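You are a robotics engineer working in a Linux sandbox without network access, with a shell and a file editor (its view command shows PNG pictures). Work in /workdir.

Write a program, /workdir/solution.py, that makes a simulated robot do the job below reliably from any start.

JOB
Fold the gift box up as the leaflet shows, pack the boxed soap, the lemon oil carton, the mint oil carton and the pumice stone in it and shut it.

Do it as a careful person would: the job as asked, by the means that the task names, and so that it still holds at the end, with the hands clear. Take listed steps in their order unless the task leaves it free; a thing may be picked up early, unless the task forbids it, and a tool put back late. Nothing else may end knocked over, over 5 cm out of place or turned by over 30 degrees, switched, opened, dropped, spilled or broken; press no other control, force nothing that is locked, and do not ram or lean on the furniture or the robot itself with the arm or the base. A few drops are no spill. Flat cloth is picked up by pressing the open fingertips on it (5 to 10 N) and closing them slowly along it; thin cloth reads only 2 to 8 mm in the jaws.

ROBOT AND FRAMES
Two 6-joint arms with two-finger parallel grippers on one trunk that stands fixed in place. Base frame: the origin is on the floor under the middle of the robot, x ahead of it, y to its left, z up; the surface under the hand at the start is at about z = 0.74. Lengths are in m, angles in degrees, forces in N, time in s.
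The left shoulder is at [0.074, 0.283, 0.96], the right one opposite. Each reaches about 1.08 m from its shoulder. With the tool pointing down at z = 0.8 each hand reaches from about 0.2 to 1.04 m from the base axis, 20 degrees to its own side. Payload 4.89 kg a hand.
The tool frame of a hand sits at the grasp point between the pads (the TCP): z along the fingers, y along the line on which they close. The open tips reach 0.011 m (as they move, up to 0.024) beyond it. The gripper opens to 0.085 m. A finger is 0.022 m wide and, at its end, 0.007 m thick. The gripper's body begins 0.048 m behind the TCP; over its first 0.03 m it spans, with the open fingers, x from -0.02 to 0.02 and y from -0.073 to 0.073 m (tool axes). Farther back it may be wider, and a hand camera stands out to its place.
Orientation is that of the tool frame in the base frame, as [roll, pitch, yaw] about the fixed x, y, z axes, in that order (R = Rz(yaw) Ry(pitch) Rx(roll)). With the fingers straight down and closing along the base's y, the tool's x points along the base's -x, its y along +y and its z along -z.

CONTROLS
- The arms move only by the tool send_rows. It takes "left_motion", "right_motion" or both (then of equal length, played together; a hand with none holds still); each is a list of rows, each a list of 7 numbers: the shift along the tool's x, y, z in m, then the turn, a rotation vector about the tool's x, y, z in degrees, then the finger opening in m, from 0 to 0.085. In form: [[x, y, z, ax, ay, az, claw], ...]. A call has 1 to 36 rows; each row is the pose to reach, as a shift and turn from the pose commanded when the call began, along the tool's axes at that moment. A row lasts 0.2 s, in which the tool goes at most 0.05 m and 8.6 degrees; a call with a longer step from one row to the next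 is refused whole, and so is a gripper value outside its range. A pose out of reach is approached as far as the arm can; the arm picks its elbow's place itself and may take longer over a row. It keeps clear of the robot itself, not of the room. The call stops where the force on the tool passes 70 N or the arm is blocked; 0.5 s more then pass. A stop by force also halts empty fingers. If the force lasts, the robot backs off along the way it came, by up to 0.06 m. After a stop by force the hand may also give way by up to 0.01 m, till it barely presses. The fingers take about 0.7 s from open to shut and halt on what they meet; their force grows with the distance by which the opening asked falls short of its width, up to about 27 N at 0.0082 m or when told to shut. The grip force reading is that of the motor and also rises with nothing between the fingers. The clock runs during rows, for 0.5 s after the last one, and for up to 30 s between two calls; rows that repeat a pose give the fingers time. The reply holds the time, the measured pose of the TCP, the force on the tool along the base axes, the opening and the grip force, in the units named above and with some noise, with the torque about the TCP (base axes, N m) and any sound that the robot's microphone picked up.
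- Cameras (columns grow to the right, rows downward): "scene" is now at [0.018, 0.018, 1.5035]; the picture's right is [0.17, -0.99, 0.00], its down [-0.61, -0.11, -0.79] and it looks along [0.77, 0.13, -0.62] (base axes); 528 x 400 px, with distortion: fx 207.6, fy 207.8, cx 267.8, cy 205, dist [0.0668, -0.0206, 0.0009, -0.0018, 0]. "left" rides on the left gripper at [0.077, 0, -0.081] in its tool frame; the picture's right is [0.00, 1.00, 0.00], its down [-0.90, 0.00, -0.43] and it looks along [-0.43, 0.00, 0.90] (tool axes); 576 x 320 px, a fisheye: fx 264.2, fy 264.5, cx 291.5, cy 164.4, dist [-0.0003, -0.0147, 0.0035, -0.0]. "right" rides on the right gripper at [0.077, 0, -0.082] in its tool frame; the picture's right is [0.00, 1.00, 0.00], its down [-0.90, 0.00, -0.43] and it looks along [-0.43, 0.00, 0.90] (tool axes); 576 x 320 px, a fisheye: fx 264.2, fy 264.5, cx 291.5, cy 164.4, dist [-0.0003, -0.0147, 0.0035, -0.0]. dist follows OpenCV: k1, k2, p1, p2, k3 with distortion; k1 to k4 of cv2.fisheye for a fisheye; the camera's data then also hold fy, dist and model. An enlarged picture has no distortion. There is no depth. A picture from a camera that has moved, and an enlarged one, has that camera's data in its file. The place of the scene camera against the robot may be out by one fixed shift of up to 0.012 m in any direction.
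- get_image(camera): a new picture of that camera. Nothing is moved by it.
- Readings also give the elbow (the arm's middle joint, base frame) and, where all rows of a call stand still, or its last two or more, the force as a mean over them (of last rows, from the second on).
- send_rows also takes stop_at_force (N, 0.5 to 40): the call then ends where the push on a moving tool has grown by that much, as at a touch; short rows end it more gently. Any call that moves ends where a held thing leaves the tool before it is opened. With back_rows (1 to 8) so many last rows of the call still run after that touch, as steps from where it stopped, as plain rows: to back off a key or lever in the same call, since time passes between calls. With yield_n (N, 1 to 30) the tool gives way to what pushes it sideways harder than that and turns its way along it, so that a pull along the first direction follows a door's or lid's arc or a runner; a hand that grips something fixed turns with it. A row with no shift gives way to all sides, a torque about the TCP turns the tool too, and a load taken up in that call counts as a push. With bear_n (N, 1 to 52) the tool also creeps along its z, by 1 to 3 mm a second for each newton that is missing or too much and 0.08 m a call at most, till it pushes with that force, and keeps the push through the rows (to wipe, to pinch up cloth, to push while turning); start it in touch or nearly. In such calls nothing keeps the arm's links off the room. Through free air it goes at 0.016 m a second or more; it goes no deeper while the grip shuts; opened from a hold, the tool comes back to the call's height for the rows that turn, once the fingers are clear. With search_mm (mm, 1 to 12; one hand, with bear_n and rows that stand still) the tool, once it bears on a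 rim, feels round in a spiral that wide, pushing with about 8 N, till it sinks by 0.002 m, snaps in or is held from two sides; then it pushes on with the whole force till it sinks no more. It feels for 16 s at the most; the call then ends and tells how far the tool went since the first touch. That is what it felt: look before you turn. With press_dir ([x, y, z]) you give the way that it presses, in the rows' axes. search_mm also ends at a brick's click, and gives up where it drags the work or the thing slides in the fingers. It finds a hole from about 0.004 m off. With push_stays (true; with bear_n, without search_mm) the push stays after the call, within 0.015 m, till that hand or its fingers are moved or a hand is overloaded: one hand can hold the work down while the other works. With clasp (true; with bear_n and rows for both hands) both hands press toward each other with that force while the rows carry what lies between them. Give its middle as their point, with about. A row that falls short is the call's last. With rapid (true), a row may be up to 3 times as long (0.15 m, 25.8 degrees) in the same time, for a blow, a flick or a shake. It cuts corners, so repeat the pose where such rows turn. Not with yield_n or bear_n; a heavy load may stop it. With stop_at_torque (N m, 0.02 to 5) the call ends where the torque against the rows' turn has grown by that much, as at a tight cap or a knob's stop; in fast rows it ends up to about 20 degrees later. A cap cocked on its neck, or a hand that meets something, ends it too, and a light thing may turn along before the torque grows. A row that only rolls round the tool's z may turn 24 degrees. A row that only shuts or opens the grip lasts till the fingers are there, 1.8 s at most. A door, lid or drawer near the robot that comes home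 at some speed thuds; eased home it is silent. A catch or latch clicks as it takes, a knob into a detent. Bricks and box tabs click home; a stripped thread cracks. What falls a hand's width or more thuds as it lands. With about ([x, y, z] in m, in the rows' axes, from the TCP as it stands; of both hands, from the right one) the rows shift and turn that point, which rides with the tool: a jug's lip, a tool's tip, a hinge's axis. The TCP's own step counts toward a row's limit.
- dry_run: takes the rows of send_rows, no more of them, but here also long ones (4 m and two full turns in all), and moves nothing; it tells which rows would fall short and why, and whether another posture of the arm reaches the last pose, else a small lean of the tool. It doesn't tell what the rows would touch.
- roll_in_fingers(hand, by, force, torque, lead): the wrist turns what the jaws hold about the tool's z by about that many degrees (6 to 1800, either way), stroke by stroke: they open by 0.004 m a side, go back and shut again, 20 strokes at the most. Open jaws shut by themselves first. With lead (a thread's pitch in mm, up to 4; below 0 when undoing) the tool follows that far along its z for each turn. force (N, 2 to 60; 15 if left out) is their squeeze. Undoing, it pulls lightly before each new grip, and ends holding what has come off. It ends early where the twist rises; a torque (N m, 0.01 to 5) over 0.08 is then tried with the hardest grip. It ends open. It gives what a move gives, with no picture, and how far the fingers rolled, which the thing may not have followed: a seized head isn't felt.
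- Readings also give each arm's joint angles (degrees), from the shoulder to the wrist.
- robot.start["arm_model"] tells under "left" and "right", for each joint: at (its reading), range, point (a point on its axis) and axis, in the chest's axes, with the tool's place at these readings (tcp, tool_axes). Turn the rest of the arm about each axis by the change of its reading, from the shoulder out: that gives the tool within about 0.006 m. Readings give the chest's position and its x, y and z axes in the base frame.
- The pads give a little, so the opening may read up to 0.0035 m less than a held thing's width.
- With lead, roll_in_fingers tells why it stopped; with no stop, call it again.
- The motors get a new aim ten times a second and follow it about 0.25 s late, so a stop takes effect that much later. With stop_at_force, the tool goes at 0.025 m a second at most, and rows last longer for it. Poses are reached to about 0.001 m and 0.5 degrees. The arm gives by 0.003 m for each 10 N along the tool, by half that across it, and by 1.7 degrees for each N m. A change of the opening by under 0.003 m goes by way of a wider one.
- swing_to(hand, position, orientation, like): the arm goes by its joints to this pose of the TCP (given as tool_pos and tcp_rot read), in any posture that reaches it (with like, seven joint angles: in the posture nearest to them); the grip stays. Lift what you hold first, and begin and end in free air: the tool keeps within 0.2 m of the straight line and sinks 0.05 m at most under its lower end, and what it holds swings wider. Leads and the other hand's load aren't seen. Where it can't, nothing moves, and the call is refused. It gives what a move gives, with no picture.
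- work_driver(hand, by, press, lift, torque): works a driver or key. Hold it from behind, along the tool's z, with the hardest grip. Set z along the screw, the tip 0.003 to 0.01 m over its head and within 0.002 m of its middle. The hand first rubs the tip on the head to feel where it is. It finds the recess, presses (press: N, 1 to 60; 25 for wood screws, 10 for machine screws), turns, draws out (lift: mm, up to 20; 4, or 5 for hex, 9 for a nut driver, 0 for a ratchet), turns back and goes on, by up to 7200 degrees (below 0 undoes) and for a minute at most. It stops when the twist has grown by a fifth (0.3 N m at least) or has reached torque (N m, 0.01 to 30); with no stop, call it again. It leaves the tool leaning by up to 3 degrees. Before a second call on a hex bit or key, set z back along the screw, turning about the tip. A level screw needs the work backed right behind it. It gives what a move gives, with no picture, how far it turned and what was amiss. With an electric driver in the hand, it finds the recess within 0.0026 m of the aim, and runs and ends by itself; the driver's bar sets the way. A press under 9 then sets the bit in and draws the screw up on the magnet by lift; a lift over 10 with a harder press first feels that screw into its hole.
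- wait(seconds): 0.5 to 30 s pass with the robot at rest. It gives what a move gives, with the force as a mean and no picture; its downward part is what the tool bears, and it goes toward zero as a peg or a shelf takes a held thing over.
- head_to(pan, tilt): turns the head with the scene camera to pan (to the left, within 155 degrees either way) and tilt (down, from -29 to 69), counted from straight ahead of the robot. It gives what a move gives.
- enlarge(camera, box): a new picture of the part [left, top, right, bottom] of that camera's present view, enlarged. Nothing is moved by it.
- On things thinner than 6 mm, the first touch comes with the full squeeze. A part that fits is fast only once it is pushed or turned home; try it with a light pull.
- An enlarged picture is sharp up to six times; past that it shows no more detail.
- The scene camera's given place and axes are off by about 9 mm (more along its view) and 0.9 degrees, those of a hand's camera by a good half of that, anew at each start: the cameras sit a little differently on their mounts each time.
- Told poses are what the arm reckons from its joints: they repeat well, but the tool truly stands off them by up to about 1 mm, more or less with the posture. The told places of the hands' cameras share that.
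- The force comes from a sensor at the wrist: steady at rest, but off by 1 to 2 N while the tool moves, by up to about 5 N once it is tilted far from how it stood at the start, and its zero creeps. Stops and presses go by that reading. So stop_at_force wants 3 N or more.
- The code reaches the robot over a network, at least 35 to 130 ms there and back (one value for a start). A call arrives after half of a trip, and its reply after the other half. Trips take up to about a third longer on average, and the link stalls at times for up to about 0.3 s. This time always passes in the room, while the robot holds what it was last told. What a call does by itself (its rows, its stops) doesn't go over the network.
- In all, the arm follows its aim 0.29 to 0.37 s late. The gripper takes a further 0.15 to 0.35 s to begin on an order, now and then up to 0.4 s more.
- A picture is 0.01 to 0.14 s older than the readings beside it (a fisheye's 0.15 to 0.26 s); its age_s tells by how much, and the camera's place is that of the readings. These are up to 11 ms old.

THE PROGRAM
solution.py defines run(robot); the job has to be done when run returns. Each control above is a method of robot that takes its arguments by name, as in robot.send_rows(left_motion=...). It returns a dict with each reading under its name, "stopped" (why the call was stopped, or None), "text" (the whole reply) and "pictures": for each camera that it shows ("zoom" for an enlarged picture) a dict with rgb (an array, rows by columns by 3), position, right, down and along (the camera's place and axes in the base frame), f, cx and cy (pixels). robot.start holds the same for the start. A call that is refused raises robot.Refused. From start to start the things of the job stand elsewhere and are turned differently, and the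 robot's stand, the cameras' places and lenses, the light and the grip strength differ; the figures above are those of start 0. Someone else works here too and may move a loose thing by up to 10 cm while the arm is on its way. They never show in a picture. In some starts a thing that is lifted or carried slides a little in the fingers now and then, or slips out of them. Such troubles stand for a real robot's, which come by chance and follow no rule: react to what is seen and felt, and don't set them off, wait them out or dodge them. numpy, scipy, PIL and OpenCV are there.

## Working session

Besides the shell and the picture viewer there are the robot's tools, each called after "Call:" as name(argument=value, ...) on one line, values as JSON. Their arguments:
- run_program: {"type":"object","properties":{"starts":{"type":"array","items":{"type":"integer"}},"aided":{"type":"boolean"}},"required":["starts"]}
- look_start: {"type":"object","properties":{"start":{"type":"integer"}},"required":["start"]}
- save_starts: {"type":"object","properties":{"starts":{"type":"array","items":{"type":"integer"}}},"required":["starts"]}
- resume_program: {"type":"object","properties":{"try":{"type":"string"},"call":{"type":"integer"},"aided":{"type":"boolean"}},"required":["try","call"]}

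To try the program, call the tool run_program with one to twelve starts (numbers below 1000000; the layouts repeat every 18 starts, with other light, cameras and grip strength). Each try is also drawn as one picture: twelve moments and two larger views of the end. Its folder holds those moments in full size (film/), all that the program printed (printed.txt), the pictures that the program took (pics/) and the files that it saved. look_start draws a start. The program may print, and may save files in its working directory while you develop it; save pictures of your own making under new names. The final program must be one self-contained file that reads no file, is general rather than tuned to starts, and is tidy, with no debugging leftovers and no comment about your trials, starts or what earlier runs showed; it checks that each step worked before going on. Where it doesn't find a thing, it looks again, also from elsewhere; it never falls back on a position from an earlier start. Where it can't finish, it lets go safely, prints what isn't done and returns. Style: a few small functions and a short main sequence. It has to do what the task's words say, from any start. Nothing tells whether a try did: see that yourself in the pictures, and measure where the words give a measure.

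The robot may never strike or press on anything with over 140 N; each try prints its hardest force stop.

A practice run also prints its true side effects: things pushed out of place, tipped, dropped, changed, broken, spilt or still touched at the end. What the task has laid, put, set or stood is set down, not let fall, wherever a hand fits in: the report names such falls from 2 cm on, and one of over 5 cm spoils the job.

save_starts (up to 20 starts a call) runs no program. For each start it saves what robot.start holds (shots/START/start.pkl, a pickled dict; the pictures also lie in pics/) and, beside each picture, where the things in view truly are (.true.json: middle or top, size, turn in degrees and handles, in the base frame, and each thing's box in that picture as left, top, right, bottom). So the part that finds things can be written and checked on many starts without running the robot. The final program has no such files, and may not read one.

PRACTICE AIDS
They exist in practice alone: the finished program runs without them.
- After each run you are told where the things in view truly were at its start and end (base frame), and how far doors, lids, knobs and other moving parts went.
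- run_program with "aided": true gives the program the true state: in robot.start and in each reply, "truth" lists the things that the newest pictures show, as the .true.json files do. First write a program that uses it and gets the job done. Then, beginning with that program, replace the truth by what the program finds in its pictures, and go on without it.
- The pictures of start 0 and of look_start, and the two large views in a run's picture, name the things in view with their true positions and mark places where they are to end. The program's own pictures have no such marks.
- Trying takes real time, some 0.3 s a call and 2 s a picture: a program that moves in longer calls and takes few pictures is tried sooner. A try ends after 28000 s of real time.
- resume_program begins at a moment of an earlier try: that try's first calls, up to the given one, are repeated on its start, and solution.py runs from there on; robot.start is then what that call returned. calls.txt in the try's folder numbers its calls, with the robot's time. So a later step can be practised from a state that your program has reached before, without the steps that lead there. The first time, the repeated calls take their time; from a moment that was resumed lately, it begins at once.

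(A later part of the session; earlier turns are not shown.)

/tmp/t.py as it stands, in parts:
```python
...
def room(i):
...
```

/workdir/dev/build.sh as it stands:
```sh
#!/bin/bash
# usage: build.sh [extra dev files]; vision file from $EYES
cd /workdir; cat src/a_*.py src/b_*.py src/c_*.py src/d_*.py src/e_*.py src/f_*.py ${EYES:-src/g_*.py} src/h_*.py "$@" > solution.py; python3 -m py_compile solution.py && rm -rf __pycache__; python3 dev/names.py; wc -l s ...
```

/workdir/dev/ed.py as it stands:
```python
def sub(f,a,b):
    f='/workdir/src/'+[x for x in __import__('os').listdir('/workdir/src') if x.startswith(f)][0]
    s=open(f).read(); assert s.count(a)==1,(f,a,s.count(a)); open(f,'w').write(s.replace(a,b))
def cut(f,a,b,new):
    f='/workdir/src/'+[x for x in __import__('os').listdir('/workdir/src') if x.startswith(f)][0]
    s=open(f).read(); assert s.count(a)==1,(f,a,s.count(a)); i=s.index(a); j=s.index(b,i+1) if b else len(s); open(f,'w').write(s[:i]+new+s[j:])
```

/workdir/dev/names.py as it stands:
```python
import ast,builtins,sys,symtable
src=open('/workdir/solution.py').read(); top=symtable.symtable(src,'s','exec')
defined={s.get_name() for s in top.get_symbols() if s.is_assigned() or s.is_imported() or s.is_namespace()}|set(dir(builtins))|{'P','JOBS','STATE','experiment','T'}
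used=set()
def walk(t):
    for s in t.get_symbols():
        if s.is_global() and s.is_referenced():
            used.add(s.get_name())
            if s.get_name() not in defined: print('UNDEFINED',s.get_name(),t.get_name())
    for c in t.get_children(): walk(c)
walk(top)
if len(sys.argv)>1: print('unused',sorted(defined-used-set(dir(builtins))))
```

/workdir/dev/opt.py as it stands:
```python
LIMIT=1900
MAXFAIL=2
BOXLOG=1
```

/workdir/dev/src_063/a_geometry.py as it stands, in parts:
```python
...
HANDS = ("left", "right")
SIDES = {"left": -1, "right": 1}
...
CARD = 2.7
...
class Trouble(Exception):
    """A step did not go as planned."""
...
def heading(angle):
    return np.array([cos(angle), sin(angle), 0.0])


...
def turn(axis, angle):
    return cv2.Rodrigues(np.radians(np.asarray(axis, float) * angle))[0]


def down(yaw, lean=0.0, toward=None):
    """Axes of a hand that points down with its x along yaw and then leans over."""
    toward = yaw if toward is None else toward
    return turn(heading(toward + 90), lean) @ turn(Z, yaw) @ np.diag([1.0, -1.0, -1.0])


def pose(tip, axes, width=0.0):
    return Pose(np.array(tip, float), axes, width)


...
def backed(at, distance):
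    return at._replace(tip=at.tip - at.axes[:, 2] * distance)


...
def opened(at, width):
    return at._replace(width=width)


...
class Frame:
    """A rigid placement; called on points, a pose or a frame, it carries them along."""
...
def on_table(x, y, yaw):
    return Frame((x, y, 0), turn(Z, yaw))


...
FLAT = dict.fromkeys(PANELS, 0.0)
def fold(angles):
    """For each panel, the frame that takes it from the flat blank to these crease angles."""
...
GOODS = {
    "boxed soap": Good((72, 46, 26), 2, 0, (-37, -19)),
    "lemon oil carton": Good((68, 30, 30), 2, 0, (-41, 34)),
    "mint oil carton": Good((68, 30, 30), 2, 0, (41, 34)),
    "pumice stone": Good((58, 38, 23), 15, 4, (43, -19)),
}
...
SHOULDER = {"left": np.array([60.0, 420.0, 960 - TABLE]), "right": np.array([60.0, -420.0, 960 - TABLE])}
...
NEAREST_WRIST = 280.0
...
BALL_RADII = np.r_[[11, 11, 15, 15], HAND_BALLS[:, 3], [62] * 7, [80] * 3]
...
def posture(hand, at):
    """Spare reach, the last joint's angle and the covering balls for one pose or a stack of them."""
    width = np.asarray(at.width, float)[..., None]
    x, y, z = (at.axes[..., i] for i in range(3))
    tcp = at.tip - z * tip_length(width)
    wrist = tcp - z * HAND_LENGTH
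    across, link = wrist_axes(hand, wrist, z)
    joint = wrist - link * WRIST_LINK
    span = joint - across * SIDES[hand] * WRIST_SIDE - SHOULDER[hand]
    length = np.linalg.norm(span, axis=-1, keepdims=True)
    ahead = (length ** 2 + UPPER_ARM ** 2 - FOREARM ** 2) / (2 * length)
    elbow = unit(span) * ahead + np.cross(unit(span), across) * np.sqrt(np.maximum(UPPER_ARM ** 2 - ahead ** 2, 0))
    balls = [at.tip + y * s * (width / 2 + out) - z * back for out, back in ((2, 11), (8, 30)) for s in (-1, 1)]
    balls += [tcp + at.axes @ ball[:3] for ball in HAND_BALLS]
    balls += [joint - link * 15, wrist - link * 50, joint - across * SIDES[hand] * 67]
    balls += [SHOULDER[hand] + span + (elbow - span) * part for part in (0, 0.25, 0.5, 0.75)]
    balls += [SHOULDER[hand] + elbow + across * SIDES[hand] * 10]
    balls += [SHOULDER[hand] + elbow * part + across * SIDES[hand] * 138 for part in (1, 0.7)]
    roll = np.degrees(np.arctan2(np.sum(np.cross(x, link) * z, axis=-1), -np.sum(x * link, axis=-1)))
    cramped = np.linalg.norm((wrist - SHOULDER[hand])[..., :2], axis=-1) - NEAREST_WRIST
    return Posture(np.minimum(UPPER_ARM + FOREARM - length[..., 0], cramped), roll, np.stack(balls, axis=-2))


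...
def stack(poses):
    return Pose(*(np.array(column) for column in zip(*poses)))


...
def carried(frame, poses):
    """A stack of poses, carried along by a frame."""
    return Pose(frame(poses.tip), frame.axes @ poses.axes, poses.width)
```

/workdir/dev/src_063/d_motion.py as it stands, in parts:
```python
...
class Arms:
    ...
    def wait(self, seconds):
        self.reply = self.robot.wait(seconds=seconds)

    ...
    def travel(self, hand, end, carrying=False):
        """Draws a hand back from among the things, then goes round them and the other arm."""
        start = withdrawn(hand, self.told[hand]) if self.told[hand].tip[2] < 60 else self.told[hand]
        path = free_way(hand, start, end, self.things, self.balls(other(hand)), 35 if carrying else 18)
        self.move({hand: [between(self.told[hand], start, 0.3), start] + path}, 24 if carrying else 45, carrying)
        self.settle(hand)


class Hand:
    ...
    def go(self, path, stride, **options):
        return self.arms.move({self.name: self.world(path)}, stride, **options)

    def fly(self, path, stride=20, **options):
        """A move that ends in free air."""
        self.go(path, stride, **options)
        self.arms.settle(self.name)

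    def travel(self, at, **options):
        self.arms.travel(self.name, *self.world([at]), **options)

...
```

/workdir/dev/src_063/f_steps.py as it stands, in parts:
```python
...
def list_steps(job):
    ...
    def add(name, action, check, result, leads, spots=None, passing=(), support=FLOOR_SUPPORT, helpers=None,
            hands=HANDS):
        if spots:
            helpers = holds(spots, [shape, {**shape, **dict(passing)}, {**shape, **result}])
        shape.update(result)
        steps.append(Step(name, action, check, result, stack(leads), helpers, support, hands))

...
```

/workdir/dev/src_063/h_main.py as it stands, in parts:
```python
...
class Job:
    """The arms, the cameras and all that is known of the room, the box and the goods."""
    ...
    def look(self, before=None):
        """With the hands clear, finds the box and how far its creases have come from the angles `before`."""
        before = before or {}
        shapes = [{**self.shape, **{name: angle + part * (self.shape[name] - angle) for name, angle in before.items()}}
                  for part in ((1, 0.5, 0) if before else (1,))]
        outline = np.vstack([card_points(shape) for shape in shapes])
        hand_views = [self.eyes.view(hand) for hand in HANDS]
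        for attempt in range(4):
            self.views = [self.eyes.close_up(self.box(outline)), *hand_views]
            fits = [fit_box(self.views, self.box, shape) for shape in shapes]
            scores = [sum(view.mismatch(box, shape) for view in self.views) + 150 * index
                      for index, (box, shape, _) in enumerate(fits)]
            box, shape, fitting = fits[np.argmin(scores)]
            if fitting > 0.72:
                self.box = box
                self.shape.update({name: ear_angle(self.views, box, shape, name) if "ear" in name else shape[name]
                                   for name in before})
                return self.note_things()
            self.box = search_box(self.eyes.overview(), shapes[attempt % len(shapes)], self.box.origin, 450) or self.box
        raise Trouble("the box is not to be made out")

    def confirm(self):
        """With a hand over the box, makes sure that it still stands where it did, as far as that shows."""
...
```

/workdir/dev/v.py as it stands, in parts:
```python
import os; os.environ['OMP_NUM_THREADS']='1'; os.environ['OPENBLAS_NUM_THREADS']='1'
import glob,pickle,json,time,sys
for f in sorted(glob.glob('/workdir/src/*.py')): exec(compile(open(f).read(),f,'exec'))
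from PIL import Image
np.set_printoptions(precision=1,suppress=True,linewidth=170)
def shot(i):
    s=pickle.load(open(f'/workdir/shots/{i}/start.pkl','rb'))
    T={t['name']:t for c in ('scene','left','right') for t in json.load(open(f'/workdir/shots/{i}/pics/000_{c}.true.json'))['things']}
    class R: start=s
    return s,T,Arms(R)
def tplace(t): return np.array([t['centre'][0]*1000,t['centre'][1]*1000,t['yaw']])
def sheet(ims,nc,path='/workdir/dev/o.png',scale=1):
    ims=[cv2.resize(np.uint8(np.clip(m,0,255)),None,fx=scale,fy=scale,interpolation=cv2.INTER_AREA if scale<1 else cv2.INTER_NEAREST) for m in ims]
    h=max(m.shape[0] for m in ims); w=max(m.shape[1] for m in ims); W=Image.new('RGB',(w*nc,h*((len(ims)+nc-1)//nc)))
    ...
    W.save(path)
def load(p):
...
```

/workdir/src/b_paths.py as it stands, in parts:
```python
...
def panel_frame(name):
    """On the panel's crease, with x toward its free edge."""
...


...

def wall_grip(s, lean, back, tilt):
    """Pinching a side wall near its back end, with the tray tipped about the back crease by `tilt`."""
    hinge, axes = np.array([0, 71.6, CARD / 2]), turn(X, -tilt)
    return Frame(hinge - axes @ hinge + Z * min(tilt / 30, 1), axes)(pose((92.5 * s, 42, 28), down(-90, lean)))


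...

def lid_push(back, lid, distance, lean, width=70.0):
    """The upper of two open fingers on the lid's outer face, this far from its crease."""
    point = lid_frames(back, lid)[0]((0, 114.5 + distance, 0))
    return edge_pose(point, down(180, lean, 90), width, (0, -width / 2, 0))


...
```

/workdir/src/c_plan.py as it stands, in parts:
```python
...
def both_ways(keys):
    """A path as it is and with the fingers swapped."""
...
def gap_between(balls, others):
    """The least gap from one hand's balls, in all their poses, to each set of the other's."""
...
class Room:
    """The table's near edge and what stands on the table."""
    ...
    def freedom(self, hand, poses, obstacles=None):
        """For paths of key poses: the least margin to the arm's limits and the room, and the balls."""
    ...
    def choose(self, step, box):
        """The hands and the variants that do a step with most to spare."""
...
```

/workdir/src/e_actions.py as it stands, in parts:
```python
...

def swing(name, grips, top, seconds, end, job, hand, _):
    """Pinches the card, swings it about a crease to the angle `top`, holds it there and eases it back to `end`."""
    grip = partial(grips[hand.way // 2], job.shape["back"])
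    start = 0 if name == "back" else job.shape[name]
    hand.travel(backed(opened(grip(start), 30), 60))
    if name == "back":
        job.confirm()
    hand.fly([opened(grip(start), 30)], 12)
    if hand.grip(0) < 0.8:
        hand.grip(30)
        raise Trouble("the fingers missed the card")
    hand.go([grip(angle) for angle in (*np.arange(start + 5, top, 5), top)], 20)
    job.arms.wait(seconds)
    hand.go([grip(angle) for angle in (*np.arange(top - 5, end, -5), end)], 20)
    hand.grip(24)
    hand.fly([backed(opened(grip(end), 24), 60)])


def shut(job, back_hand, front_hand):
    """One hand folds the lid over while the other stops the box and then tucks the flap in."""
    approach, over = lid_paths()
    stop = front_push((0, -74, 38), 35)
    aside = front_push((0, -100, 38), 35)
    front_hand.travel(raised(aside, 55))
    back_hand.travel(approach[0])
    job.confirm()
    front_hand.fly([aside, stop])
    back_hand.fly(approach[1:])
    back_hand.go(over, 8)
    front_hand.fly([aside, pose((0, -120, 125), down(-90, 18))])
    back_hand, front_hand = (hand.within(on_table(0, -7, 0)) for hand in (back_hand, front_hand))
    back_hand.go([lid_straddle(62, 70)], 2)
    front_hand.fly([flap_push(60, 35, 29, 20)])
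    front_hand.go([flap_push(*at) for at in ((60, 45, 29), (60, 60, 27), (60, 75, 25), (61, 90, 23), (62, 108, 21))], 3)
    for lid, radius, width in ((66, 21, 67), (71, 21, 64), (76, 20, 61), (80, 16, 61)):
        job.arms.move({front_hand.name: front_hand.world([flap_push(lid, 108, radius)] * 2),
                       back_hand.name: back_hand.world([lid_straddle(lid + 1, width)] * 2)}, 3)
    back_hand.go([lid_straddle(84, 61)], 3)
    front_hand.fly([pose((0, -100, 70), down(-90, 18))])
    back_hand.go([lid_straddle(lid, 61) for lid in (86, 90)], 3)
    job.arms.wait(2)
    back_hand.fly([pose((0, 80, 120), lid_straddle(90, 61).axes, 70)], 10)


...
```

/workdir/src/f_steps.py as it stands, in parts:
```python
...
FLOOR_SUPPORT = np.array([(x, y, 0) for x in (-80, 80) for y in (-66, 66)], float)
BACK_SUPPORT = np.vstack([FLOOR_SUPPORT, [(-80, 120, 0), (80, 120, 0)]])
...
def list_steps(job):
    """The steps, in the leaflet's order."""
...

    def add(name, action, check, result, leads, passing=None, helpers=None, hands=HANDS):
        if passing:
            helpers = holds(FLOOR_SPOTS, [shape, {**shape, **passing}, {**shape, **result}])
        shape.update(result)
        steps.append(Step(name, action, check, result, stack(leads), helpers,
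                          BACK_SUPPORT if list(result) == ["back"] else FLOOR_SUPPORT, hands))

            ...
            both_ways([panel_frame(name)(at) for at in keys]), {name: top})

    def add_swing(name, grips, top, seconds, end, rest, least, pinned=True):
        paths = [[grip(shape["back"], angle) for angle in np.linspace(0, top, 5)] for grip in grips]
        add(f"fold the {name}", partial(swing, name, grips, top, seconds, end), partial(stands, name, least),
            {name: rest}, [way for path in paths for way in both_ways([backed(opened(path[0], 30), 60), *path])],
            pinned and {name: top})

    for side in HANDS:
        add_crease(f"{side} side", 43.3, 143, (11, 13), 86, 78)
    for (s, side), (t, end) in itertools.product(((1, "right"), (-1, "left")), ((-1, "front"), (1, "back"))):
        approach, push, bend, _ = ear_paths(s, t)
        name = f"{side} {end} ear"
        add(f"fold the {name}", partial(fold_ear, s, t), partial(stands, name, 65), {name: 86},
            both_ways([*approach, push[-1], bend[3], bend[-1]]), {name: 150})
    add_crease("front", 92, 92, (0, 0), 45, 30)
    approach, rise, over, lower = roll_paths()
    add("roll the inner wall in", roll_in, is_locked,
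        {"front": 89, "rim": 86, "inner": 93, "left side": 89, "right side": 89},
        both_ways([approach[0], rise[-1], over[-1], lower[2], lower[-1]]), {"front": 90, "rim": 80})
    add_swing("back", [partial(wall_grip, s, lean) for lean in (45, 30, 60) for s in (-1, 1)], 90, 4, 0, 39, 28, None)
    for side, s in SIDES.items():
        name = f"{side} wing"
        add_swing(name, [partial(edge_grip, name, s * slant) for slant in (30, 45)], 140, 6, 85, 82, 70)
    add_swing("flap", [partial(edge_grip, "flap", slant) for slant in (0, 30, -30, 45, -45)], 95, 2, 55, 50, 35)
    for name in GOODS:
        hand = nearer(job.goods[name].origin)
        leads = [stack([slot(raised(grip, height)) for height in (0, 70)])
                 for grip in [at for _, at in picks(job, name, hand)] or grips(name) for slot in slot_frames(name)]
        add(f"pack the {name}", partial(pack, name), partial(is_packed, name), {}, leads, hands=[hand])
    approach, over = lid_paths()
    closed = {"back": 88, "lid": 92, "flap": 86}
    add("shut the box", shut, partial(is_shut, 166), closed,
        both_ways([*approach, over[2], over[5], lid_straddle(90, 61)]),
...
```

```bash
cd /workdir; rm -rf dev/src_064; cp -r src dev/src_064; cat > /tmp/e1.py <<'EOF'
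exec(open('/workdir/dev/ed.py').read())
sub('a','''    cramped = np.linalg.norm((wrist - SHOULDER[hand])[..., :2], axis=-1) - NEAREST_WRIST
''','''    trunk = np.clip(wrist, SHOULDER["right"], SHOULDER["left"])
    cramped = np.linalg.norm((wrist - trunk)[..., :2], axis=-1) - NEAREST_WRIST
''')
cut('b','def wall_grip','def lid_push','''def wall_grip(s, lean, tilt):
    """Pinching a side wall near its back end, with the tray tipped about the back crease by `tilt`."""
    hinge, axes = np.array([0, 71.6, CARD / 2]), turn(X, -tilt)
    return Frame(hinge - axes @ hinge + Z * min(tilt / 30, 1), axes)(pose((92.5 * s, 42, 28), down(-90, lean)))


def edge_grip(name, slant, back, angle):
    """Pinching a wing or the flap aslant by its free edge, at these angles of the back wall and of itself."""
    along = -heading(slant)
    flat = panel_frame(name)(pose((22, 0, CARD / 2), np.column_stack([np.cross(Z, along), Z, along])))
    return fold({**FLAT, "back": back, name: angle})[name](flat)


def short_of(grip):
    return backed(opened(grip, 30), 60)


''')
cut('e','def swing','def shut','''def swing(hand, grip, start, top, seconds, end):
    """Pinches the card, swings it about a crease to the angle `top`, holds it there and eases it back to `end`."""
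    hand.fly([opened(grip(start), 30)], 12)
    if hand.grip(0) < 0.8:
        hand.grip(30)
        raise Trouble("the fingers missed the card")
    hand.go([grip(angle) for angle in (*np.arange(start + 5, top, 5), top)], 20)
    hand.arms.wait(seconds)
    hand.go([grip(angle) for angle in (*np.arange(top - 5, end, -5), end)], 20)
    hand.grip(30)


def raise_back(grips, job, hand, _):
    """Tips the tray onto its back wall, which bends that crease, and sets it down again."""
    grip = grips[hand.way // 2]
    hand.travel(short_of(grip(0)))
    job.confirm()
    swing(hand, grip, 0, 90, 4, 0)
    hand.fly([short_of(grip(0))])


def fold_edge(name, slants, strokes, job, hand, _):
    """Folds a wing or the flap on the raised lid, with a new grip for each stroke."""
    grips = [partial(edge_grip, name, slant, job.shape["back"]) for slant in slants[hand.way // 2]]
    angle = job.shape[name]
    hand.travel(short_of(grips[0](angle)))
    for grip, (top, seconds, end) in zip(grips, strokes):
        swing(hand, grip, angle, top, seconds, end)
        angle = end
    hand.fly([short_of(grips[-1](angle))])


''')
cut('f','    def add_swing','    for side in HANDS','''    def add_edge(name, slants, strokes, rest, least):
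        tops, _, ends = zip(*strokes)
        paths = [[edge_grip(name, slant, shape["back"], angle) for slant, start, top in zip(way, (0, *ends), tops)
                  for angle in np.linspace(start, top, 4)] for way in slants]
        add(f"fold the {name}", partial(fold_edge, name, slants, strokes), partial(stands, name, least), {name: rest},
            [way for path in paths for way in both_ways([short_of(path[0]), *path])], {name: tops[-1]})

''')
cut('f','    add_swing("back"','    for name in GOODS','''    wall_grips = [partial(wall_grip, s, lean) for lean in (45, 30, 60) for s in (-1, 1)]
    add("raise the back wall", partial(raise_back, wall_grips), partial(stands, "back", 28), {"back": 39},
        [way for grip in wall_grips for way in both_ways([short_of(grip(0)), *map(grip, (0, 30, 60, 90))])],
        support=BACK_SUPPORT)
    for side, s in SIDES.items():
        add_edge(f"{side} wing", [(s * first, s * second) for second in (0, 15) for first in (30, 45)],
                 [(100, 1, 55), (148, 6, 89)], 87, 80)
    add_edge("flap", [(0,), (30,), (-30,), (45,), (-45,)], [(95, 2, 55)], 50, 35)
''')
sub('f','''helpers=None, hands=HANDS):''','''helpers=None, support=FLOOR_SUPPORT, hands=HANDS):''')
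sub('f','''helpers,
                          BACK_SUPPORT if list(result) == ["back"] else FLOOR_SUPPORT, hands))''','''helpers, support, hands))''')
sub('h','((1, 0.5, 0) if before','((1, 0.5, 0.25, 0) if before')
sub('h','+ 150 * index','+ 100 * index')
EOF
python3 /tmp/e1.py; dev/build.sh dev/opt.py dev/trace.py; cat > /tmp/q.py <<'EOF'
exec(open('/workdir/dev/v.py').read())
S=pickle.load(open('/workdir/runs/064_start40/189_state.pkl','rb'))
job=Job.__new__(Job); job.room=Room(*S['room']); job.box=on_table(*S['box']); job.shape=dict(FLAT); job.goods={n:Frame(*g) for n,g in S['goods'].items()}
steps=list_steps(job); job.shape=S['shape']
st=[s for s in steps if any(k in s.name for k in ('wing','flap','shut','soap','back wall'))]
print([s.name for s in st])
for x,y in ((660,250),(700,200),(765,75),(680,0)):
  for yaw in (-30,0,15,30,45,60,90,120):
    print(x,y,yaw,[f"{c.margin:.0f} {(c.hand or '-')[0]}{c.lead}" if c.margin>0 else '-' for c in (job.room.choose(s,on_table(x,y,yaw)) for s in st)])
EOF
time python3 /tmp/q.py
```

```text
1883 solution.py
['raise the back wall', 'fold the left wing', 'fold the right wing', 'fold the flap', 'pack the boxed soap', 'shut the box']
660 250 -30 ['-', '-', '-', '-', '-', '-']
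660 250 0 ['15 l0', '-', '-', '15 l1', '15 r0', '15 l0']
660 250 15 ['-', '-', '-', '1 l1', '1 r0', '1 l0']
660 250 30 ['-', '-', '-', '-', '-', '-']
660 250 45 ['-', '-', '-', '-', '-', '-']
660 250 60 ['-', '-', '-', '-', '-', '-']
660 250 90 ['-', '-', '3 l5', '-', '29 r0', '-']
660 250 120 ['-', '-', '-', '-', '-', '-']
700 200 -30 ['30 l0', '-', '-', '30 l2', '30 r0', '-']
700 200 0 ['30 l0', '30 l7', '-', '30 l1', '30 r0', '30 l0']
700 200 15 ['27 l0', '-', '-', '30 l1', '30 r0', '30 l0']
700 200 30 ['6 l0', '-', '30 l6', '30 l1', '30 r0', '30 l0']
700 200 45 ['-', '-', '30 l4', '30 l1', '30 r0', '-']
700 200 60 ['-', '-', '30 l4', '30 l5', '30 r0', '-']
700 200 90 ['15 l3', '-', '1 l5', '-', '30 r0', '-']
700 200 120 ['-', '29 r4', '-', '30 r2', '30 r8', '-']
765 75 -30 ['30 l0', '-', '-', '30 l2', '30 r0', '-']
765 75 0 ['30 l0', '-', '-', '30 l1', '30 r0', '30 l0']
765 75 15 ['30 l4', '-', '-', '30 l1', '30 r0', '30 l0']
765 75 30 ['30 l4', '-', '-', '30 l1', '30 r0', '30 l0']
765 75 45 ['30 r0', '-', '30 l4', '30 l0', '30 r0', '-']
765 75 60 ['30 r4', '-', '30 l5', '30 l4', '30 r0', '-']
765 75 90 ['-', '-', '-', '9 l8', '30 r0', '-']
765 75 120 ['30 l2', '14 r4', '-', '30 r2', '30 r8', '-']
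680 0 -30 ['13 l0', '-', '-', '13 l1', '13 r0', '-']
680 0 0 ['30 l0', '-', '-', '30 l1', '30 r0', '30 l0']
680 0 15 ['7 l0', '-', '-', '21 l1', '21 r0', '21 l0']
680 0 30 ['-', '-', '13 l4', '13 l0', '13 r0', '13 l0']
680 0 45 ['-', '-', '12 l4', '12 l5', '12 r0', '-']
680 0 60 ['-', '-', '18 l5', '18 l4', '18 r0', '-']
680 0 90 ['-', '-', '-', '-', '30 r0', '-']
680 0 120 ['-', '18 r4', '-', '18 r2', '18 r0', '-']
real	0m3.516s
user	0m3.009s
sys	0m0.233s
```

```bash
cd /workdir; cat >> /tmp/q.py <<'EOF'
print()
for name,s,places in (('left wing',-1,((700,200,0),(765,75,15),(700,200,30),(700,100,0))),('right wing',1,((700,200,15),(700,200,30),(765,75,30)))):
  for pl in places:
    box=on_table(*pl); print(name,pl)
    for slant,angs in ((30,(0,50,100)),(45,(0,50,100)),(60,(0,50,100)),(-15,(55,100,148)),(0,(55,100,148)),(15,(55,100,148))):
        P=carried(box,stack([edge_grip(name,s*slant,39,a) for a in angs])); sl,ro,ba=posture('left',P)
        print('   ',slant,'slack',sl,'roll',ro,'low',(ba[...,4:,2]-BALL_RADII[4:]).min(-1),'wrist',ba[-1,13])
EOF
python3 /tmp/q.py | tail -n +35
```

```text
left wing (700, 200, 0)
    30 slack [ 24.2 110.7 302.5] roll [153.  121.3  86.1] low [  1.8 103.5 133.2] wrist [656.9 311.3 353.5]
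    45 slack [ 74.6 137.9 309.5] roll [178.5 130.6  92.9] low [ 51.  106.1 133.9] wrist [649.5 380.4 355.8]
    60 slack [136.6 175.9 300.6] roll [-159.1  142.3  100.2] low [ 58.2 104.4 129.6] wrist [639.9 447.4 340.3]
    -15 slack [112.9 246.3  38.8] roll [102.2  60.1  49.7] low [79.4 94.5 49.8] wrist [849.7 217.8 148.1]
    0 slack [107.7 267.1  57. ] roll [105.6  70.8  54.9] low [ 92.7 117.9  62.6] wrist [857.4 268.3 195.2]
    15 slack [112.9 285.5  83.3] roll [110.7  79.   59.1] low [102.9 127.8  73.4] wrist [849.7 324.8 234.8]
left wing (765, 75, 15)
    30 slack [ 27.7 146.4 226.5] roll [125.6  86.4  58.8] low [-10.9 103.5 133.2] wrist [694.5 171.4 353.5]
    45 slack [ 57.5 156.3 274.9] roll [131.5  93.8  64. ] low [ 32.1 106.1 133.9] wrist [669.5 236.2 355.8]
    60 slack [102.2 175.1 302.9] roll [142.6 101.8  68.5] low [ 58.2 104.4 129.6] wrist [642.9 298.4 340.3]
    -15 slack [194.9  90.1 -42.7] roll [43.7 36.6 44.4] low [79.4 94.5 49.8] wrist [905.  130.9 148.1]
    0 slack [177.2 133.3  -6.7] roll [62.6 45.5 46.1] low [ 92.7 117.9  62.6] wrist [899.4 181.7 195.2]
    15 slack [167.2 178.9  40.2] roll [74.2 52.8 47. ] low [102.9 127.8  73.4] wrist [877.3 234.3 234.8]
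left wing (700, 200, 30)
    30 slack [-68.  71. 267.] roll [121.2  75.7  52.9] low [-10.7 103.5 133.2] wrist [607.  274.8 353.5]
    45 slack [-52.7  63.  226.1] roll [127.5  85.9  58.7] low [ 30.9 106.1 133.9] wrist [566.1 331.  355.8]
    60 slack [-21.4  63.9 184.3] roll [140.3  96.3  64.3] low [ 58.2 104.4 129.6] wrist [524.3 384.2 340.3]
    -15 slack [162.5 184.7  80. ] roll [23.9 31.1 43.4] low [79.4 94.5 49.8] wrist [820.8 290.2 148.1]
    0 slack [133.6 232.7 120.5] roll [45.1 39.2 44.5] low [ 92.7 117.9  62.6] wrist [802.2 337.8 195.2]
    15 slack [109.  284.6 171.5] roll [60.6 46.4 45. ] low [102.9 127.8  73.4] wrist [767.2 383.  234.8]
left wing (700, 100, 0)
    30 slack [ 20.5 110.7 276.3] roll [140.  109.1  76.6] low [ -7.2 103.5 133.2] wrist [656.9 211.3 353.5]
    45 slack [ 62.8 137.9 303.6] roll [156.6 117.4  83.1] low [ 50.5 106.1 133.9] wrist [649.5 280.4 355.8]
    60 slack [118.6 173.3 299.9] roll [178.1 128.   89.8] low [ 58.2 104.4 129.6] wrist [639.9 347.4 340.3]
    -15 slack [112.9 189.7   6.7] roll [83.6 50.6 47.8] low [79.4 94.5 49.8] wrist [849.7 117.8 148.1]
    0 slack [107.7 219.4  30.9] roll [91.8 61.3 51.8] low [ 92.7 117.9  62.6] wrist [857.4 168.3 195.2]
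    15 slack [112.9 248.1  64.5] roll [98.5 69.6 55. ] low [102.9 127.8  73.4] wrist [849.7 224.8 234.8]
right wing (700, 200, 15)
    30 slack [-47.4  53.5 256. ] roll [-132.5 -119.5  -95.8] low [ 40.  103.5 133.2] wrist [712.9 318.7 353.5]
    45 slack [ 15.2 100.9 273.3] roll [-136.1 -116.7  -89.6] low [ 51.  106.1 133.9] wrist [702.1 387.3 355.8]
    60 slack [ 88.8 152.9 284.2] roll [-141.7 -114.7  -82.9] low [ 58.2 104.4 129.6] wrist [694.  454.5 340.3]
    -15 slack [-31.6 176.9 210.8] roll [-133.6 -123.   -64.5] low [ 49.9  62.8 -17.7] wrist [550.8 178.4 148.1]
    0 slack [ -3.5 207.5 190.3] roll [-127.  -111.   -67.8] low [80.2 96.2 35.7] wrist [530.3 225.2 195.2]
    15 slack [ 30.5 233.7 183.1] roll [-121.9 -102.6  -66.7] low [102.9 127.7  73.4] wrist [523.1 281.8 234.8]
right wing (700, 200, 30)
    30 slack [ 43.2 113.8 285.8] roll [-136.2 -128.8 -111. ] low [ 40.  103.5 133.2] wrist [681.7 318.  353.5]
    45 slack [114.6 173.5 313.5] roll [-142.3 -127.2 -104.3] low [ 51.  106.1 133.9] wrist [653.5 381.5 355.8]
    60 slack [195.8 237.8 288.8] roll [-151.1 -126.8  -98. ] low [ 58.2 104.4 129.6] wrist [628.3 444.3 340.3]
    -15 slack [ -7.9 158.4 221.5] roll [-139.6 -141.9  -91.1] low [49.9 62.8 11.8] wrist [561.5 140.5 148.1]
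    0 slack [ 29.7 204.3 189.5] roll [-134.6 -128.7  -86.2] low [80.2 96.2 52.3] wrist [529.5 180.4 195.2]
    15 slack [ 75.  246.4 167.9] roll [-130.7 -118.8  -82. ] low [102.9 127.7  73.4] wrist [507.9 233.3 234.8]
right wing (765, 75, 30)
    30 slack [  0.3  46.5 192.4] roll [-140.6 -136.9 -121.7] low [ 40.  103.5 133.2] wrist [746.7 193.  353.5]
    45 slack [ 79.8 114.2 238. ] roll [-150.5 -137.4 -116. ] low [ 51.  106.1 133.9] wrist [718.5 256.5 355.8]
    60 slack [166.6 185.5 278.2] roll [-164.7 -139.6 -111.4] low [ 58.2 104.4 129.6] wrist [693.3 319.3 340.3]
    -15 slack [-99.1  41.6 224.4] roll [-143.3 -150.5 -120.1] low [49.9 62.8 27.4] wrist [626.5  15.5 148.1]
    0 slack [-55.5  93.6 254.5] roll [-139.9 -138.5 -101.1] low [80.2 96.2 52.3] wrist [594.5  55.4 195.2]
    15 slack [ -3.1 143.9 232.9] roll [-137.4 -129.1  -93.3] low [102.9 127.7  73.4] wrist [572.9 108.3 234.8]
```

```bash
cd /workdir; python3 - <<'EOF'
exec(open('/workdir/dev/ed.py').read())
sub('f','for second in (0, 15) for first in (30, 45)]','for second in (10, 22) for first in (30, 45, 60)]')
EOF
sed -i '/^print()/,$d' /tmp/q.py; python3 /tmp/q.py; cat >> /tmp/q.py <<'EOF'
s=st[1]; box=on_table(765,75,15)
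m,b=job.room.freedom('left',carried(box,s.leads)); print(m)
sp,hb=job.room.freedom('right',carried(box,s.helpers)); print(len(sp),(sp>0).sum())
for l in np.flatnonzero(m>0): print(l,gap_between(b[l],hb[sp>0]).max())
EOF
python3 /tmp/q.py | tail -n +34
```

```text
['raise the back wall', 'fold the left wing', 'fold the right wing', 'fold the flap', 'pack the boxed soap', 'shut the box']
660 250 -30 ['-', '-', '-', '-', '-', '-']
660 250 0 ['15 l0', '-', '-', '15 l1', '15 r0', '15 l0']
660 250 15 ['-', '-', '1 l4', '1 l1', '1 r0', '1 l0']
660 250 30 ['-', '-', '-', '-', '-', '-']
660 250 45 ['-', '-', '-', '-', '-', '-']
660 250 60 ['-', '-', '-', '-', '-', '-']
660 250 90 ['-', '-', '20 l7', '-', '29 r0', '-']
660 250 120 ['-', '-', '-', '-', '-', '-']
700 200 -30 ['30 l0', '-', '-', '30 l2', '30 r0', '-']
700 200 0 ['30 l0', '30 l3', '-', '30 l1', '30 r0', '30 l0']
700 200 15 ['27 l0', '-', '30 l10', '30 l1', '30 r0', '30 l0']
700 200 30 ['6 l0', '-', '30 l2', '30 l1', '30 r0', '30 l0']
700 200 45 ['-', '-', '30 l0', '30 l1', '30 r0', '-']
700 200 60 ['-', '-', '30 l1', '30 l5', '30 r0', '-']
700 200 90 ['15 l3', '-', '14 l7', '-', '30 r0', '-']
700 200 120 ['-', '29 r6', '-', '30 r2', '30 r8', '-']
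765 75 -30 ['30 l0', '-', '-', '30 l2', '30 r0', '-']
765 75 0 ['30 l0', '2 l8', '-', '30 l1', '30 r0', '30 l0']
765 75 15 ['30 l4', '30 l10', '-', '30 l1', '30 r0', '30 l0']
765 75 30 ['30 l4', '-', '12 l8', '30 l1', '30 r0', '30 l0']
765 75 45 ['30 r0', '-', '30 l6', '30 l0', '30 r0', '-']
765 75 60 ['30 r4', '-', '30 l7', '30 l4', '30 r0', '-']
765 75 90 ['-', '1 r6', '7 l7', '9 l8', '30 r0', '-']
765 75 120 ['30 l2', '30 r6', '-', '30 r2', '30 r8', '-']
680 0 -30 ['13 l0', '-', '-', '13 l1', '13 r0', '-']
680 0 0 ['30 l0', '30 l11', '-', '30 l1', '30 r0', '30 l0']
680 0 15 ['7 l0', '-', '19 l10', '21 l1', '21 r0', '21 l0']
680 0 30 ['-', '-', '13 l0', '13 l0', '13 r0', '13 l0']
680 0 45 ['-', '-', '12 l0', '12 l5', '12 r0', '-']
680 0 60 ['-', '-', '18 l1', '18 l4', '18 r0', '-']
680 0 90 ['-', '8 r6', '8 l6', '-', '30 r0', '-']
680 0 120 ['-', '18 r0', '-', '18 r2', '18 r0', '-']
[-inf -inf -3.4 -3.4 11.4 11.4 -inf -inf -3.4 -3.4 30.  30. ]
379 270
4 67.61729597622816
5 42.41572653033613
10 95.85849060290363
11 57.005685789545566
```

```bash
cd /workdir; cat dev/opt.py; printf 'LIMIT=2600\nMAXFAIL=3\nBOXLOG=1\n' > dev/opt.py; dev/build.sh dev/opt.py dev/trace.py; python3 dev/names.py u; (timeout 1500 python3 dev/plan_check.py > /tmp/plan.txt 2>&1 &)
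```

```text
LIMIT=1900
MAXFAIL=2
BOXLOG=1
1883 solution.py
unused ['BOXLOG', 'JOBS', 'LIMIT', 'MAXFAIL', 'P', 'STATE', 'T', 'dots', 'experiment']
```

Call:
run_program(starts=[24,25,27,29,30,34,35,38,39,40,41,49], aided=true)

```text
start 24: the program ran to its end; ended at 1100 s after 416 calls; force stops 0; side effects: bath box lid is still touched; picture: runs/065_start24/film.png
truly, at the start (base frame, m): gift box middle [0.815, 0.318, 0.741], turned 44.0 degrees; boxed soap middle [0.855, -0.241, 0.762], turned 112.0 degrees; gift box inside top [0.814, 0.319, 0.743], turned 44.0 degrees; lemon oil carton middle [0.964, -0.205, 0.764], turned -168.0 degrees; mint oil carton middle [0.934, -0.115, 0.764], turned -157.0 degrees; pumice stone middle [0.82, -0.137, 0.76], turned -172.0 degrees; gift box left back ear middle [0.669, 0.306, 0.741], turned to 0.0 degrees (shut 90.0, open 0.0); gift box left side middle [0.734, 0.239, 0.741], turned to 0.0 degrees (shut 90.0, open 0.0); gift box left lid wing middle [0.612, 0.378, 0.741], turned to 0.0 degrees (shut 90.0, open 0.0); goods board middle [0.896, -0.175, 0.744], turned 108.0 degrees; gift box left front ear middle [0.801, 0.171, 0.741], turned to -0.0 degrees (shut 90.0, open 0.0); gift box back wall middle [0.75, 0.385, 0.741], turned to -0.0 degrees (shut 90.0, open 0.0); gift box lid middle [0.688, 0.448, 0.741], turned to -0.0 degrees (shut 90.0, open 0.0)
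truly, at the end (base frame, m): gift box middle [0.708, 0.16, 0.741], turned 29.0 degrees; boxed soap middle [0.686, 0.125, 0.756], turned 29.0 degrees; gift box inside top [0.707, 0.161, 0.743], turned 29.0 degrees; lemon oil carton middle [0.655, 0.173, 0.758], turned -151.0 degrees; mint oil carton middle [0.726, 0.212, 0.758], turned -151.0 degrees; pumice stone middle [0.754, 0.165, 0.754], turned -151.0 degrees; gift box back wall middle [0.673, 0.224, 0.763], turned to 86.9 degrees (shut 90.0, open 0.0); gift box lid middle [0.705, 0.166, 0.786], turned to 91.5 degrees (shut 90.0, open 0.0); gift box wall top middle [0.741, 0.1, 0.785], turned to 85.9 degrees (shut 90.0, open 0.0); gift box lid flap middle [0.737, 0.107, 0.771], turned to 87.6 degrees (shut 90.0, open 0.0); gift box front wall middle [0.743, 0.097, 0.763], turned to 89.3 degrees (shut 90.0, open 0.0); gift box right back ear middle [0.734, 0.252, 0.763], turned to 89.3 degrees (shut 90.0, open 0.0); gift box inner wall middle [0.74, 0.103, 0.764], turned to 93.1 degrees (shut 90.0, open 0.0); gift box left back ear middle [0.616, 0.187, 0.763], turned to 89.3 degrees (shut 90.0, open 0.0); gift box right lid wing middle [0.783, 0.206, 0.77], turned to 87.2 degrees (shut 90.0, open 0.0); gift box left lid wing middle [0.629, 0.121, 0.77], turned to 87.4 degrees (shut 90.0, open 0.0)
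truly, parts that move: gift box left back ear turns from 90 (shut) to 0 (open) degrees: 0 at the start, -23.4 to 145.1 on the way, 89.3 at the end; gift box left side turns from 90 (shut) to 0 (open) degrees: 0 at the start, 0 to 144.4 on the way, 89.4 at the end; gift box left lid wing turns from 90 (shut) to 0 (open) degrees: 0 at the start, -0.1 to 146.6 on the way, 87.4 at the end; gift box left front ear turns from 90 (shut) to 0 (open) degrees: -0 at the start, -23.4 to 147.5 on the way, 89.5 at the end; gift box back wall turns from 90 (shut) to 0 (open) degrees: -0 at the start, -0 to 90.6 on the way, 86.9 at the end; gift box lid turns from 90 (shut) to 0 (open) degrees: -0 at the start, -1 to 91.5 on the way, 91.5 at the end; gift box lid flap turns from 90 (shut) to 0 (open) degrees: -0 at the start, -21.5 to 98.6 on the way, 87.6 at the end; gift box front wall turns from 90 (shut) to 0 (open) degrees: -0 at the start, -0 to 90.8 on the way, 89.3 at the end
last: shut the box real 2603

start 25: the program ran to its end; ended at 976 s after 362 calls; force stops 0; side effects: none; picture: runs/065_start25/film.png
truly, at the start (base frame, m): gift box middle [0.78, 0.178, 0.741], turned -94.0 degrees; boxed soap middle [0.907, -0.15, 0.762], turned -122.0 degrees; gift box inside top [0.782, 0.178, 0.743], turned -94.0 degrees; lemon oil carton middle [0.814, -0.082, 0.764], turned -42.0 degrees; mint oil carton middle [0.758, -0.158, 0.764], turned -31.0 degrees; pumice stone middle [0.842, -0.238, 0.76], turned -46.0 degrees; gift box left front ear middle [0.693, 0.297, 0.741], turned to -0.0 degrees (shut 90.0, open 0.0); gift box wall top middle [0.663, 0.186, 0.741], turned to -0.0 degrees (shut 90.0, open 0.0); gift box inner wall middle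 [0.638, 0.187, 0.741], turned to 0.0 degrees (shut 90.0, open 0.0); gift box front wall middle [0.687, 0.184, 0.741], turned to -0.0 degrees (shut 90.0, open 0.0); gift box left side middle [0.788, 0.291, 0.741], turned to 0.0 degrees (shut 90.0, open 0.0); gift box right front ear middle [0.678, 0.071, 0.741], turned to -0.0 degrees (shut 90.0, open 0.0); gift box right side middle [0.773, 0.065, 0.741], turned to 0.0 degrees (shut 90.0, open 0.0); gift box left back ear middle [0.88, 0.285, 0.741], turned to 0.0 degrees (shut 90.0, open 0.0); gift box back wall middle [0.874, 0.172, 0.741], turned to -0.0 degrees (shut 90.0, open 0.0); goods board middle [0.829, -0.154, 0.744], turned -126.0 degrees
truly, at the end (base frame, m): gift box middle [0.707, 0.137, 0.741], turned 29.0 degrees; goods board middle [0.829, -0.154, 0.744], turned -126.0 degrees; gift box wall top middle [0.74, 0.076, 0.785], turned to 86.0 degrees (shut 90.0, open 0.0); gift box back wall middle [0.672, 0.201, 0.763], turned to 86.9 degrees (shut 90.0, open 0.0); gift box left back ear middle [0.615, 0.165, 0.763], turned to 89.3 degrees (shut 90.0, open 0.0); gift box front wall middle [0.741, 0.074, 0.763], turned to 89.3 degrees (shut 90.0, open 0.0); gift box left lid wing middle [0.628, 0.099, 0.769], turned to 87.4 degrees (shut 90.0, open 0.0); gift box left side middle [0.627, 0.093, 0.763], turned to 89.7 degrees (shut 90.0, open 0.0); gift box lid flap middle [0.736, 0.084, 0.769], turned to 87.0 degrees (shut 90.0, open 0.0); gift box inner wall middle [0.738, 0.08, 0.764], turned to 93.1 degrees (shut 90.0, open 0.0); gift box lid middle [0.704, 0.143, 0.785], turned to 92.3 degrees (shut 90.0, open 0.0); gift box right lid wing middle [0.782, 0.182, 0.769], turned to 87.4 degrees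 (shut 90.0, open 0.0); gift box right side middle [0.788, 0.18, 0.763], turned to 89.4 degrees (shut 90.0, open 0.0)
truly, parts that move: gift box left front ear turns from 90 (shut) to 0 (open) degrees: -0 at the start, -45.5 to 149.2 on the way, 89.5 at the end; gift box wall top turns from 90 (shut) to 0 (open) degrees: -0 at the start, -0 to 97.1 on the way, 86 at the end; gift box inner wall turns from 90 (shut) to 0 (open) degrees: 0 at the start, 0 to 109 on the way, 93.1 at the end; gift box front wall turns from 90 (shut) to 0 (open) degrees: -0 at the start, -0 to 90.8 on the way, 89.3 at the end; gift box left side turns from 90 (shut) to 0 (open) degrees: 0 at the start, 0 to 150.9 on the way, 89.7 at the end; gift box right front ear turns from 90 (shut) to 0 (open) degrees: -0 at the start, -45.1 to 149.5 on the way, 89.5 at the end; gift box right side turns from 90 (shut) to 0 (open) degrees: 0 at the start, 0 to 151 on the way, 89.4 at the end; gift box left back ear turns from 90 (shut) to 0 (open) degrees: 0 at the start, -45.4 to 145.1 on the way, 89.3 at the end
The box is folded, packed and shut.
last: press the lid home real 2321

start 27: the program ran to its end; ended at 719 s after 254 calls; force stops 0; side effects: none; picture: runs/065_start27/film.png
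truly, at the start (base frame, m): gift box middle [0.787, -0.351, 0.741], turned -157.0 degrees; boxed soap middle [0.537, -0.641, 0.762], turned 151.0 degrees; gift box inside top [0.788, -0.353, 0.743], turned -157.0 degrees; lemon oil carton middle [0.599, -0.544, 0.764], turned -129.0 degrees; mint oil carton middle [0.519, -0.493, 0.764], turned -118.0 degrees; pumice stone middle [0.444, -0.582, 0.76], turned -133.0 degrees; goods board middle [0.527, -0.564, 0.744], turned 147.0 degrees; gift box right front ear middle [0.646, -0.308, 0.741], turned to -0.0 degrees (shut 90.0, open 0.0); gift box inner wall middle [0.731, -0.22, 0.741], turned to 0.0 degrees (shut 90.0, open 0.0); gift box wall top middle [0.74, -0.243, 0.741], turned to -0.0 degrees (shut 90.0, open 0.0); gift box front wall middle [0.75, -0.265, 0.741], turned to -0.0 degrees (shut 90.0, open 0.0); gift box right back ear middle [0.72, -0.481, 0.741], turned to 0.0 degrees (shut 90.0, open 0.0); gift box right side middle [0.683, -0.396, 0.741], turned to 0.0 degrees (shut 90.0, open 0.0)
truly, at the end (base frame, m): gift box middle [0.835, -0.159, 0.741], turned 120.0 degrees; boxed soap middle [0.537, -0.641, 0.762], turned 151.0 degrees; gift box inside top [0.834, -0.16, 0.743], turned 120.0 degrees; lemon oil carton middle [0.599, -0.544, 0.764], turned -129.0 degrees; mint oil carton middle [0.519, -0.493, 0.764], turned -118.0 degrees; pumice stone middle [0.444, -0.582, 0.76], turned -133.0 degrees; gift box lid flap middle [0.642, -0.27, 0.862], turned to -0.0 degrees (shut 90.0, open 0.0); gift box lid middle [0.699, -0.237, 0.81], turned to -2.0 degrees (shut 90.0, open 0.0); gift box right lid wing middle [0.646, -0.149, 0.812], turned to 0.1 degrees (shut 90.0, open 0.0); gift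 box left lid wing middle [0.75, -0.31, 0.825], turned to 85.8 degrees (shut 90.0, open 0.0); gift box right side middle [0.79, -0.08, 0.763], turned to 89.6 degrees (shut 90.0, open 0.0); goods board middle [0.527, -0.564, 0.744], turned 147.0 degrees; gift box wall top middle [0.895, -0.125, 0.785], turned to 84.7 degrees (shut 90.0, open 0.0); gift box right back ear middle [0.741, -0.136, 0.763], turned to 85.2 degrees (shut 90.0, open 0.0); gift box front wall middle [0.898, -0.124, 0.763], turned to 89.3 degrees (shut 90.0, open 0.0); gift box inner wall middle [0.892, -0.127, 0.764], turned to 94.3 degrees (shut 90.0, open 0.0)
truly, parts that move: gift box right front ear turns from 90 (shut) to 0 (open) degrees: -0 at the start, -23 to 144.8 on the way, 89.5 at the end; gift box inner wall turns from 90 (shut) to 0 (open) degrees: 0 at the start, 0 to 108.3 on the way, 94.3 at the end; gift box wall top turns from 90 (shut) to 0 (open) degrees: -0 at the start, -0.2 to 98.3 on the way, 84.7 at the end; gift box front wall turns from 90 (shut) to 0 (open) degrees: -0 at the start, -0 to 91.4 on the way, 89.3 at the end; gift box right back ear turns from 90 (shut) to 0 (open) degrees: 0 at the start, -22.9 to 143.9 on the way, 85.2 at the end; gift box right side turns from 90 (shut) to 0 (open) degrees: 0 at the start, 0 to 144.2 on the way, 89.6 at the end; gift box left side turns from 90 (shut) to 0 (open) degrees: 0 at the start, 0 to 152.9 on the way, 90.2 at the end; gift box back wall turns from 90 (shut) to 0 (open) degrees: -0 at the start, -0 to 86.7 on the way, 40.5 at the end
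Stopped: the box is not to be made out.  Not done: fold the left wing, fold the right wing, fold the flap, pac
last: fold the left wing real 1455

start 29: the program ran to its end; ended at 901 s after 352 calls; force stops 0; side effects: none; picture: runs/065_start29/film.png
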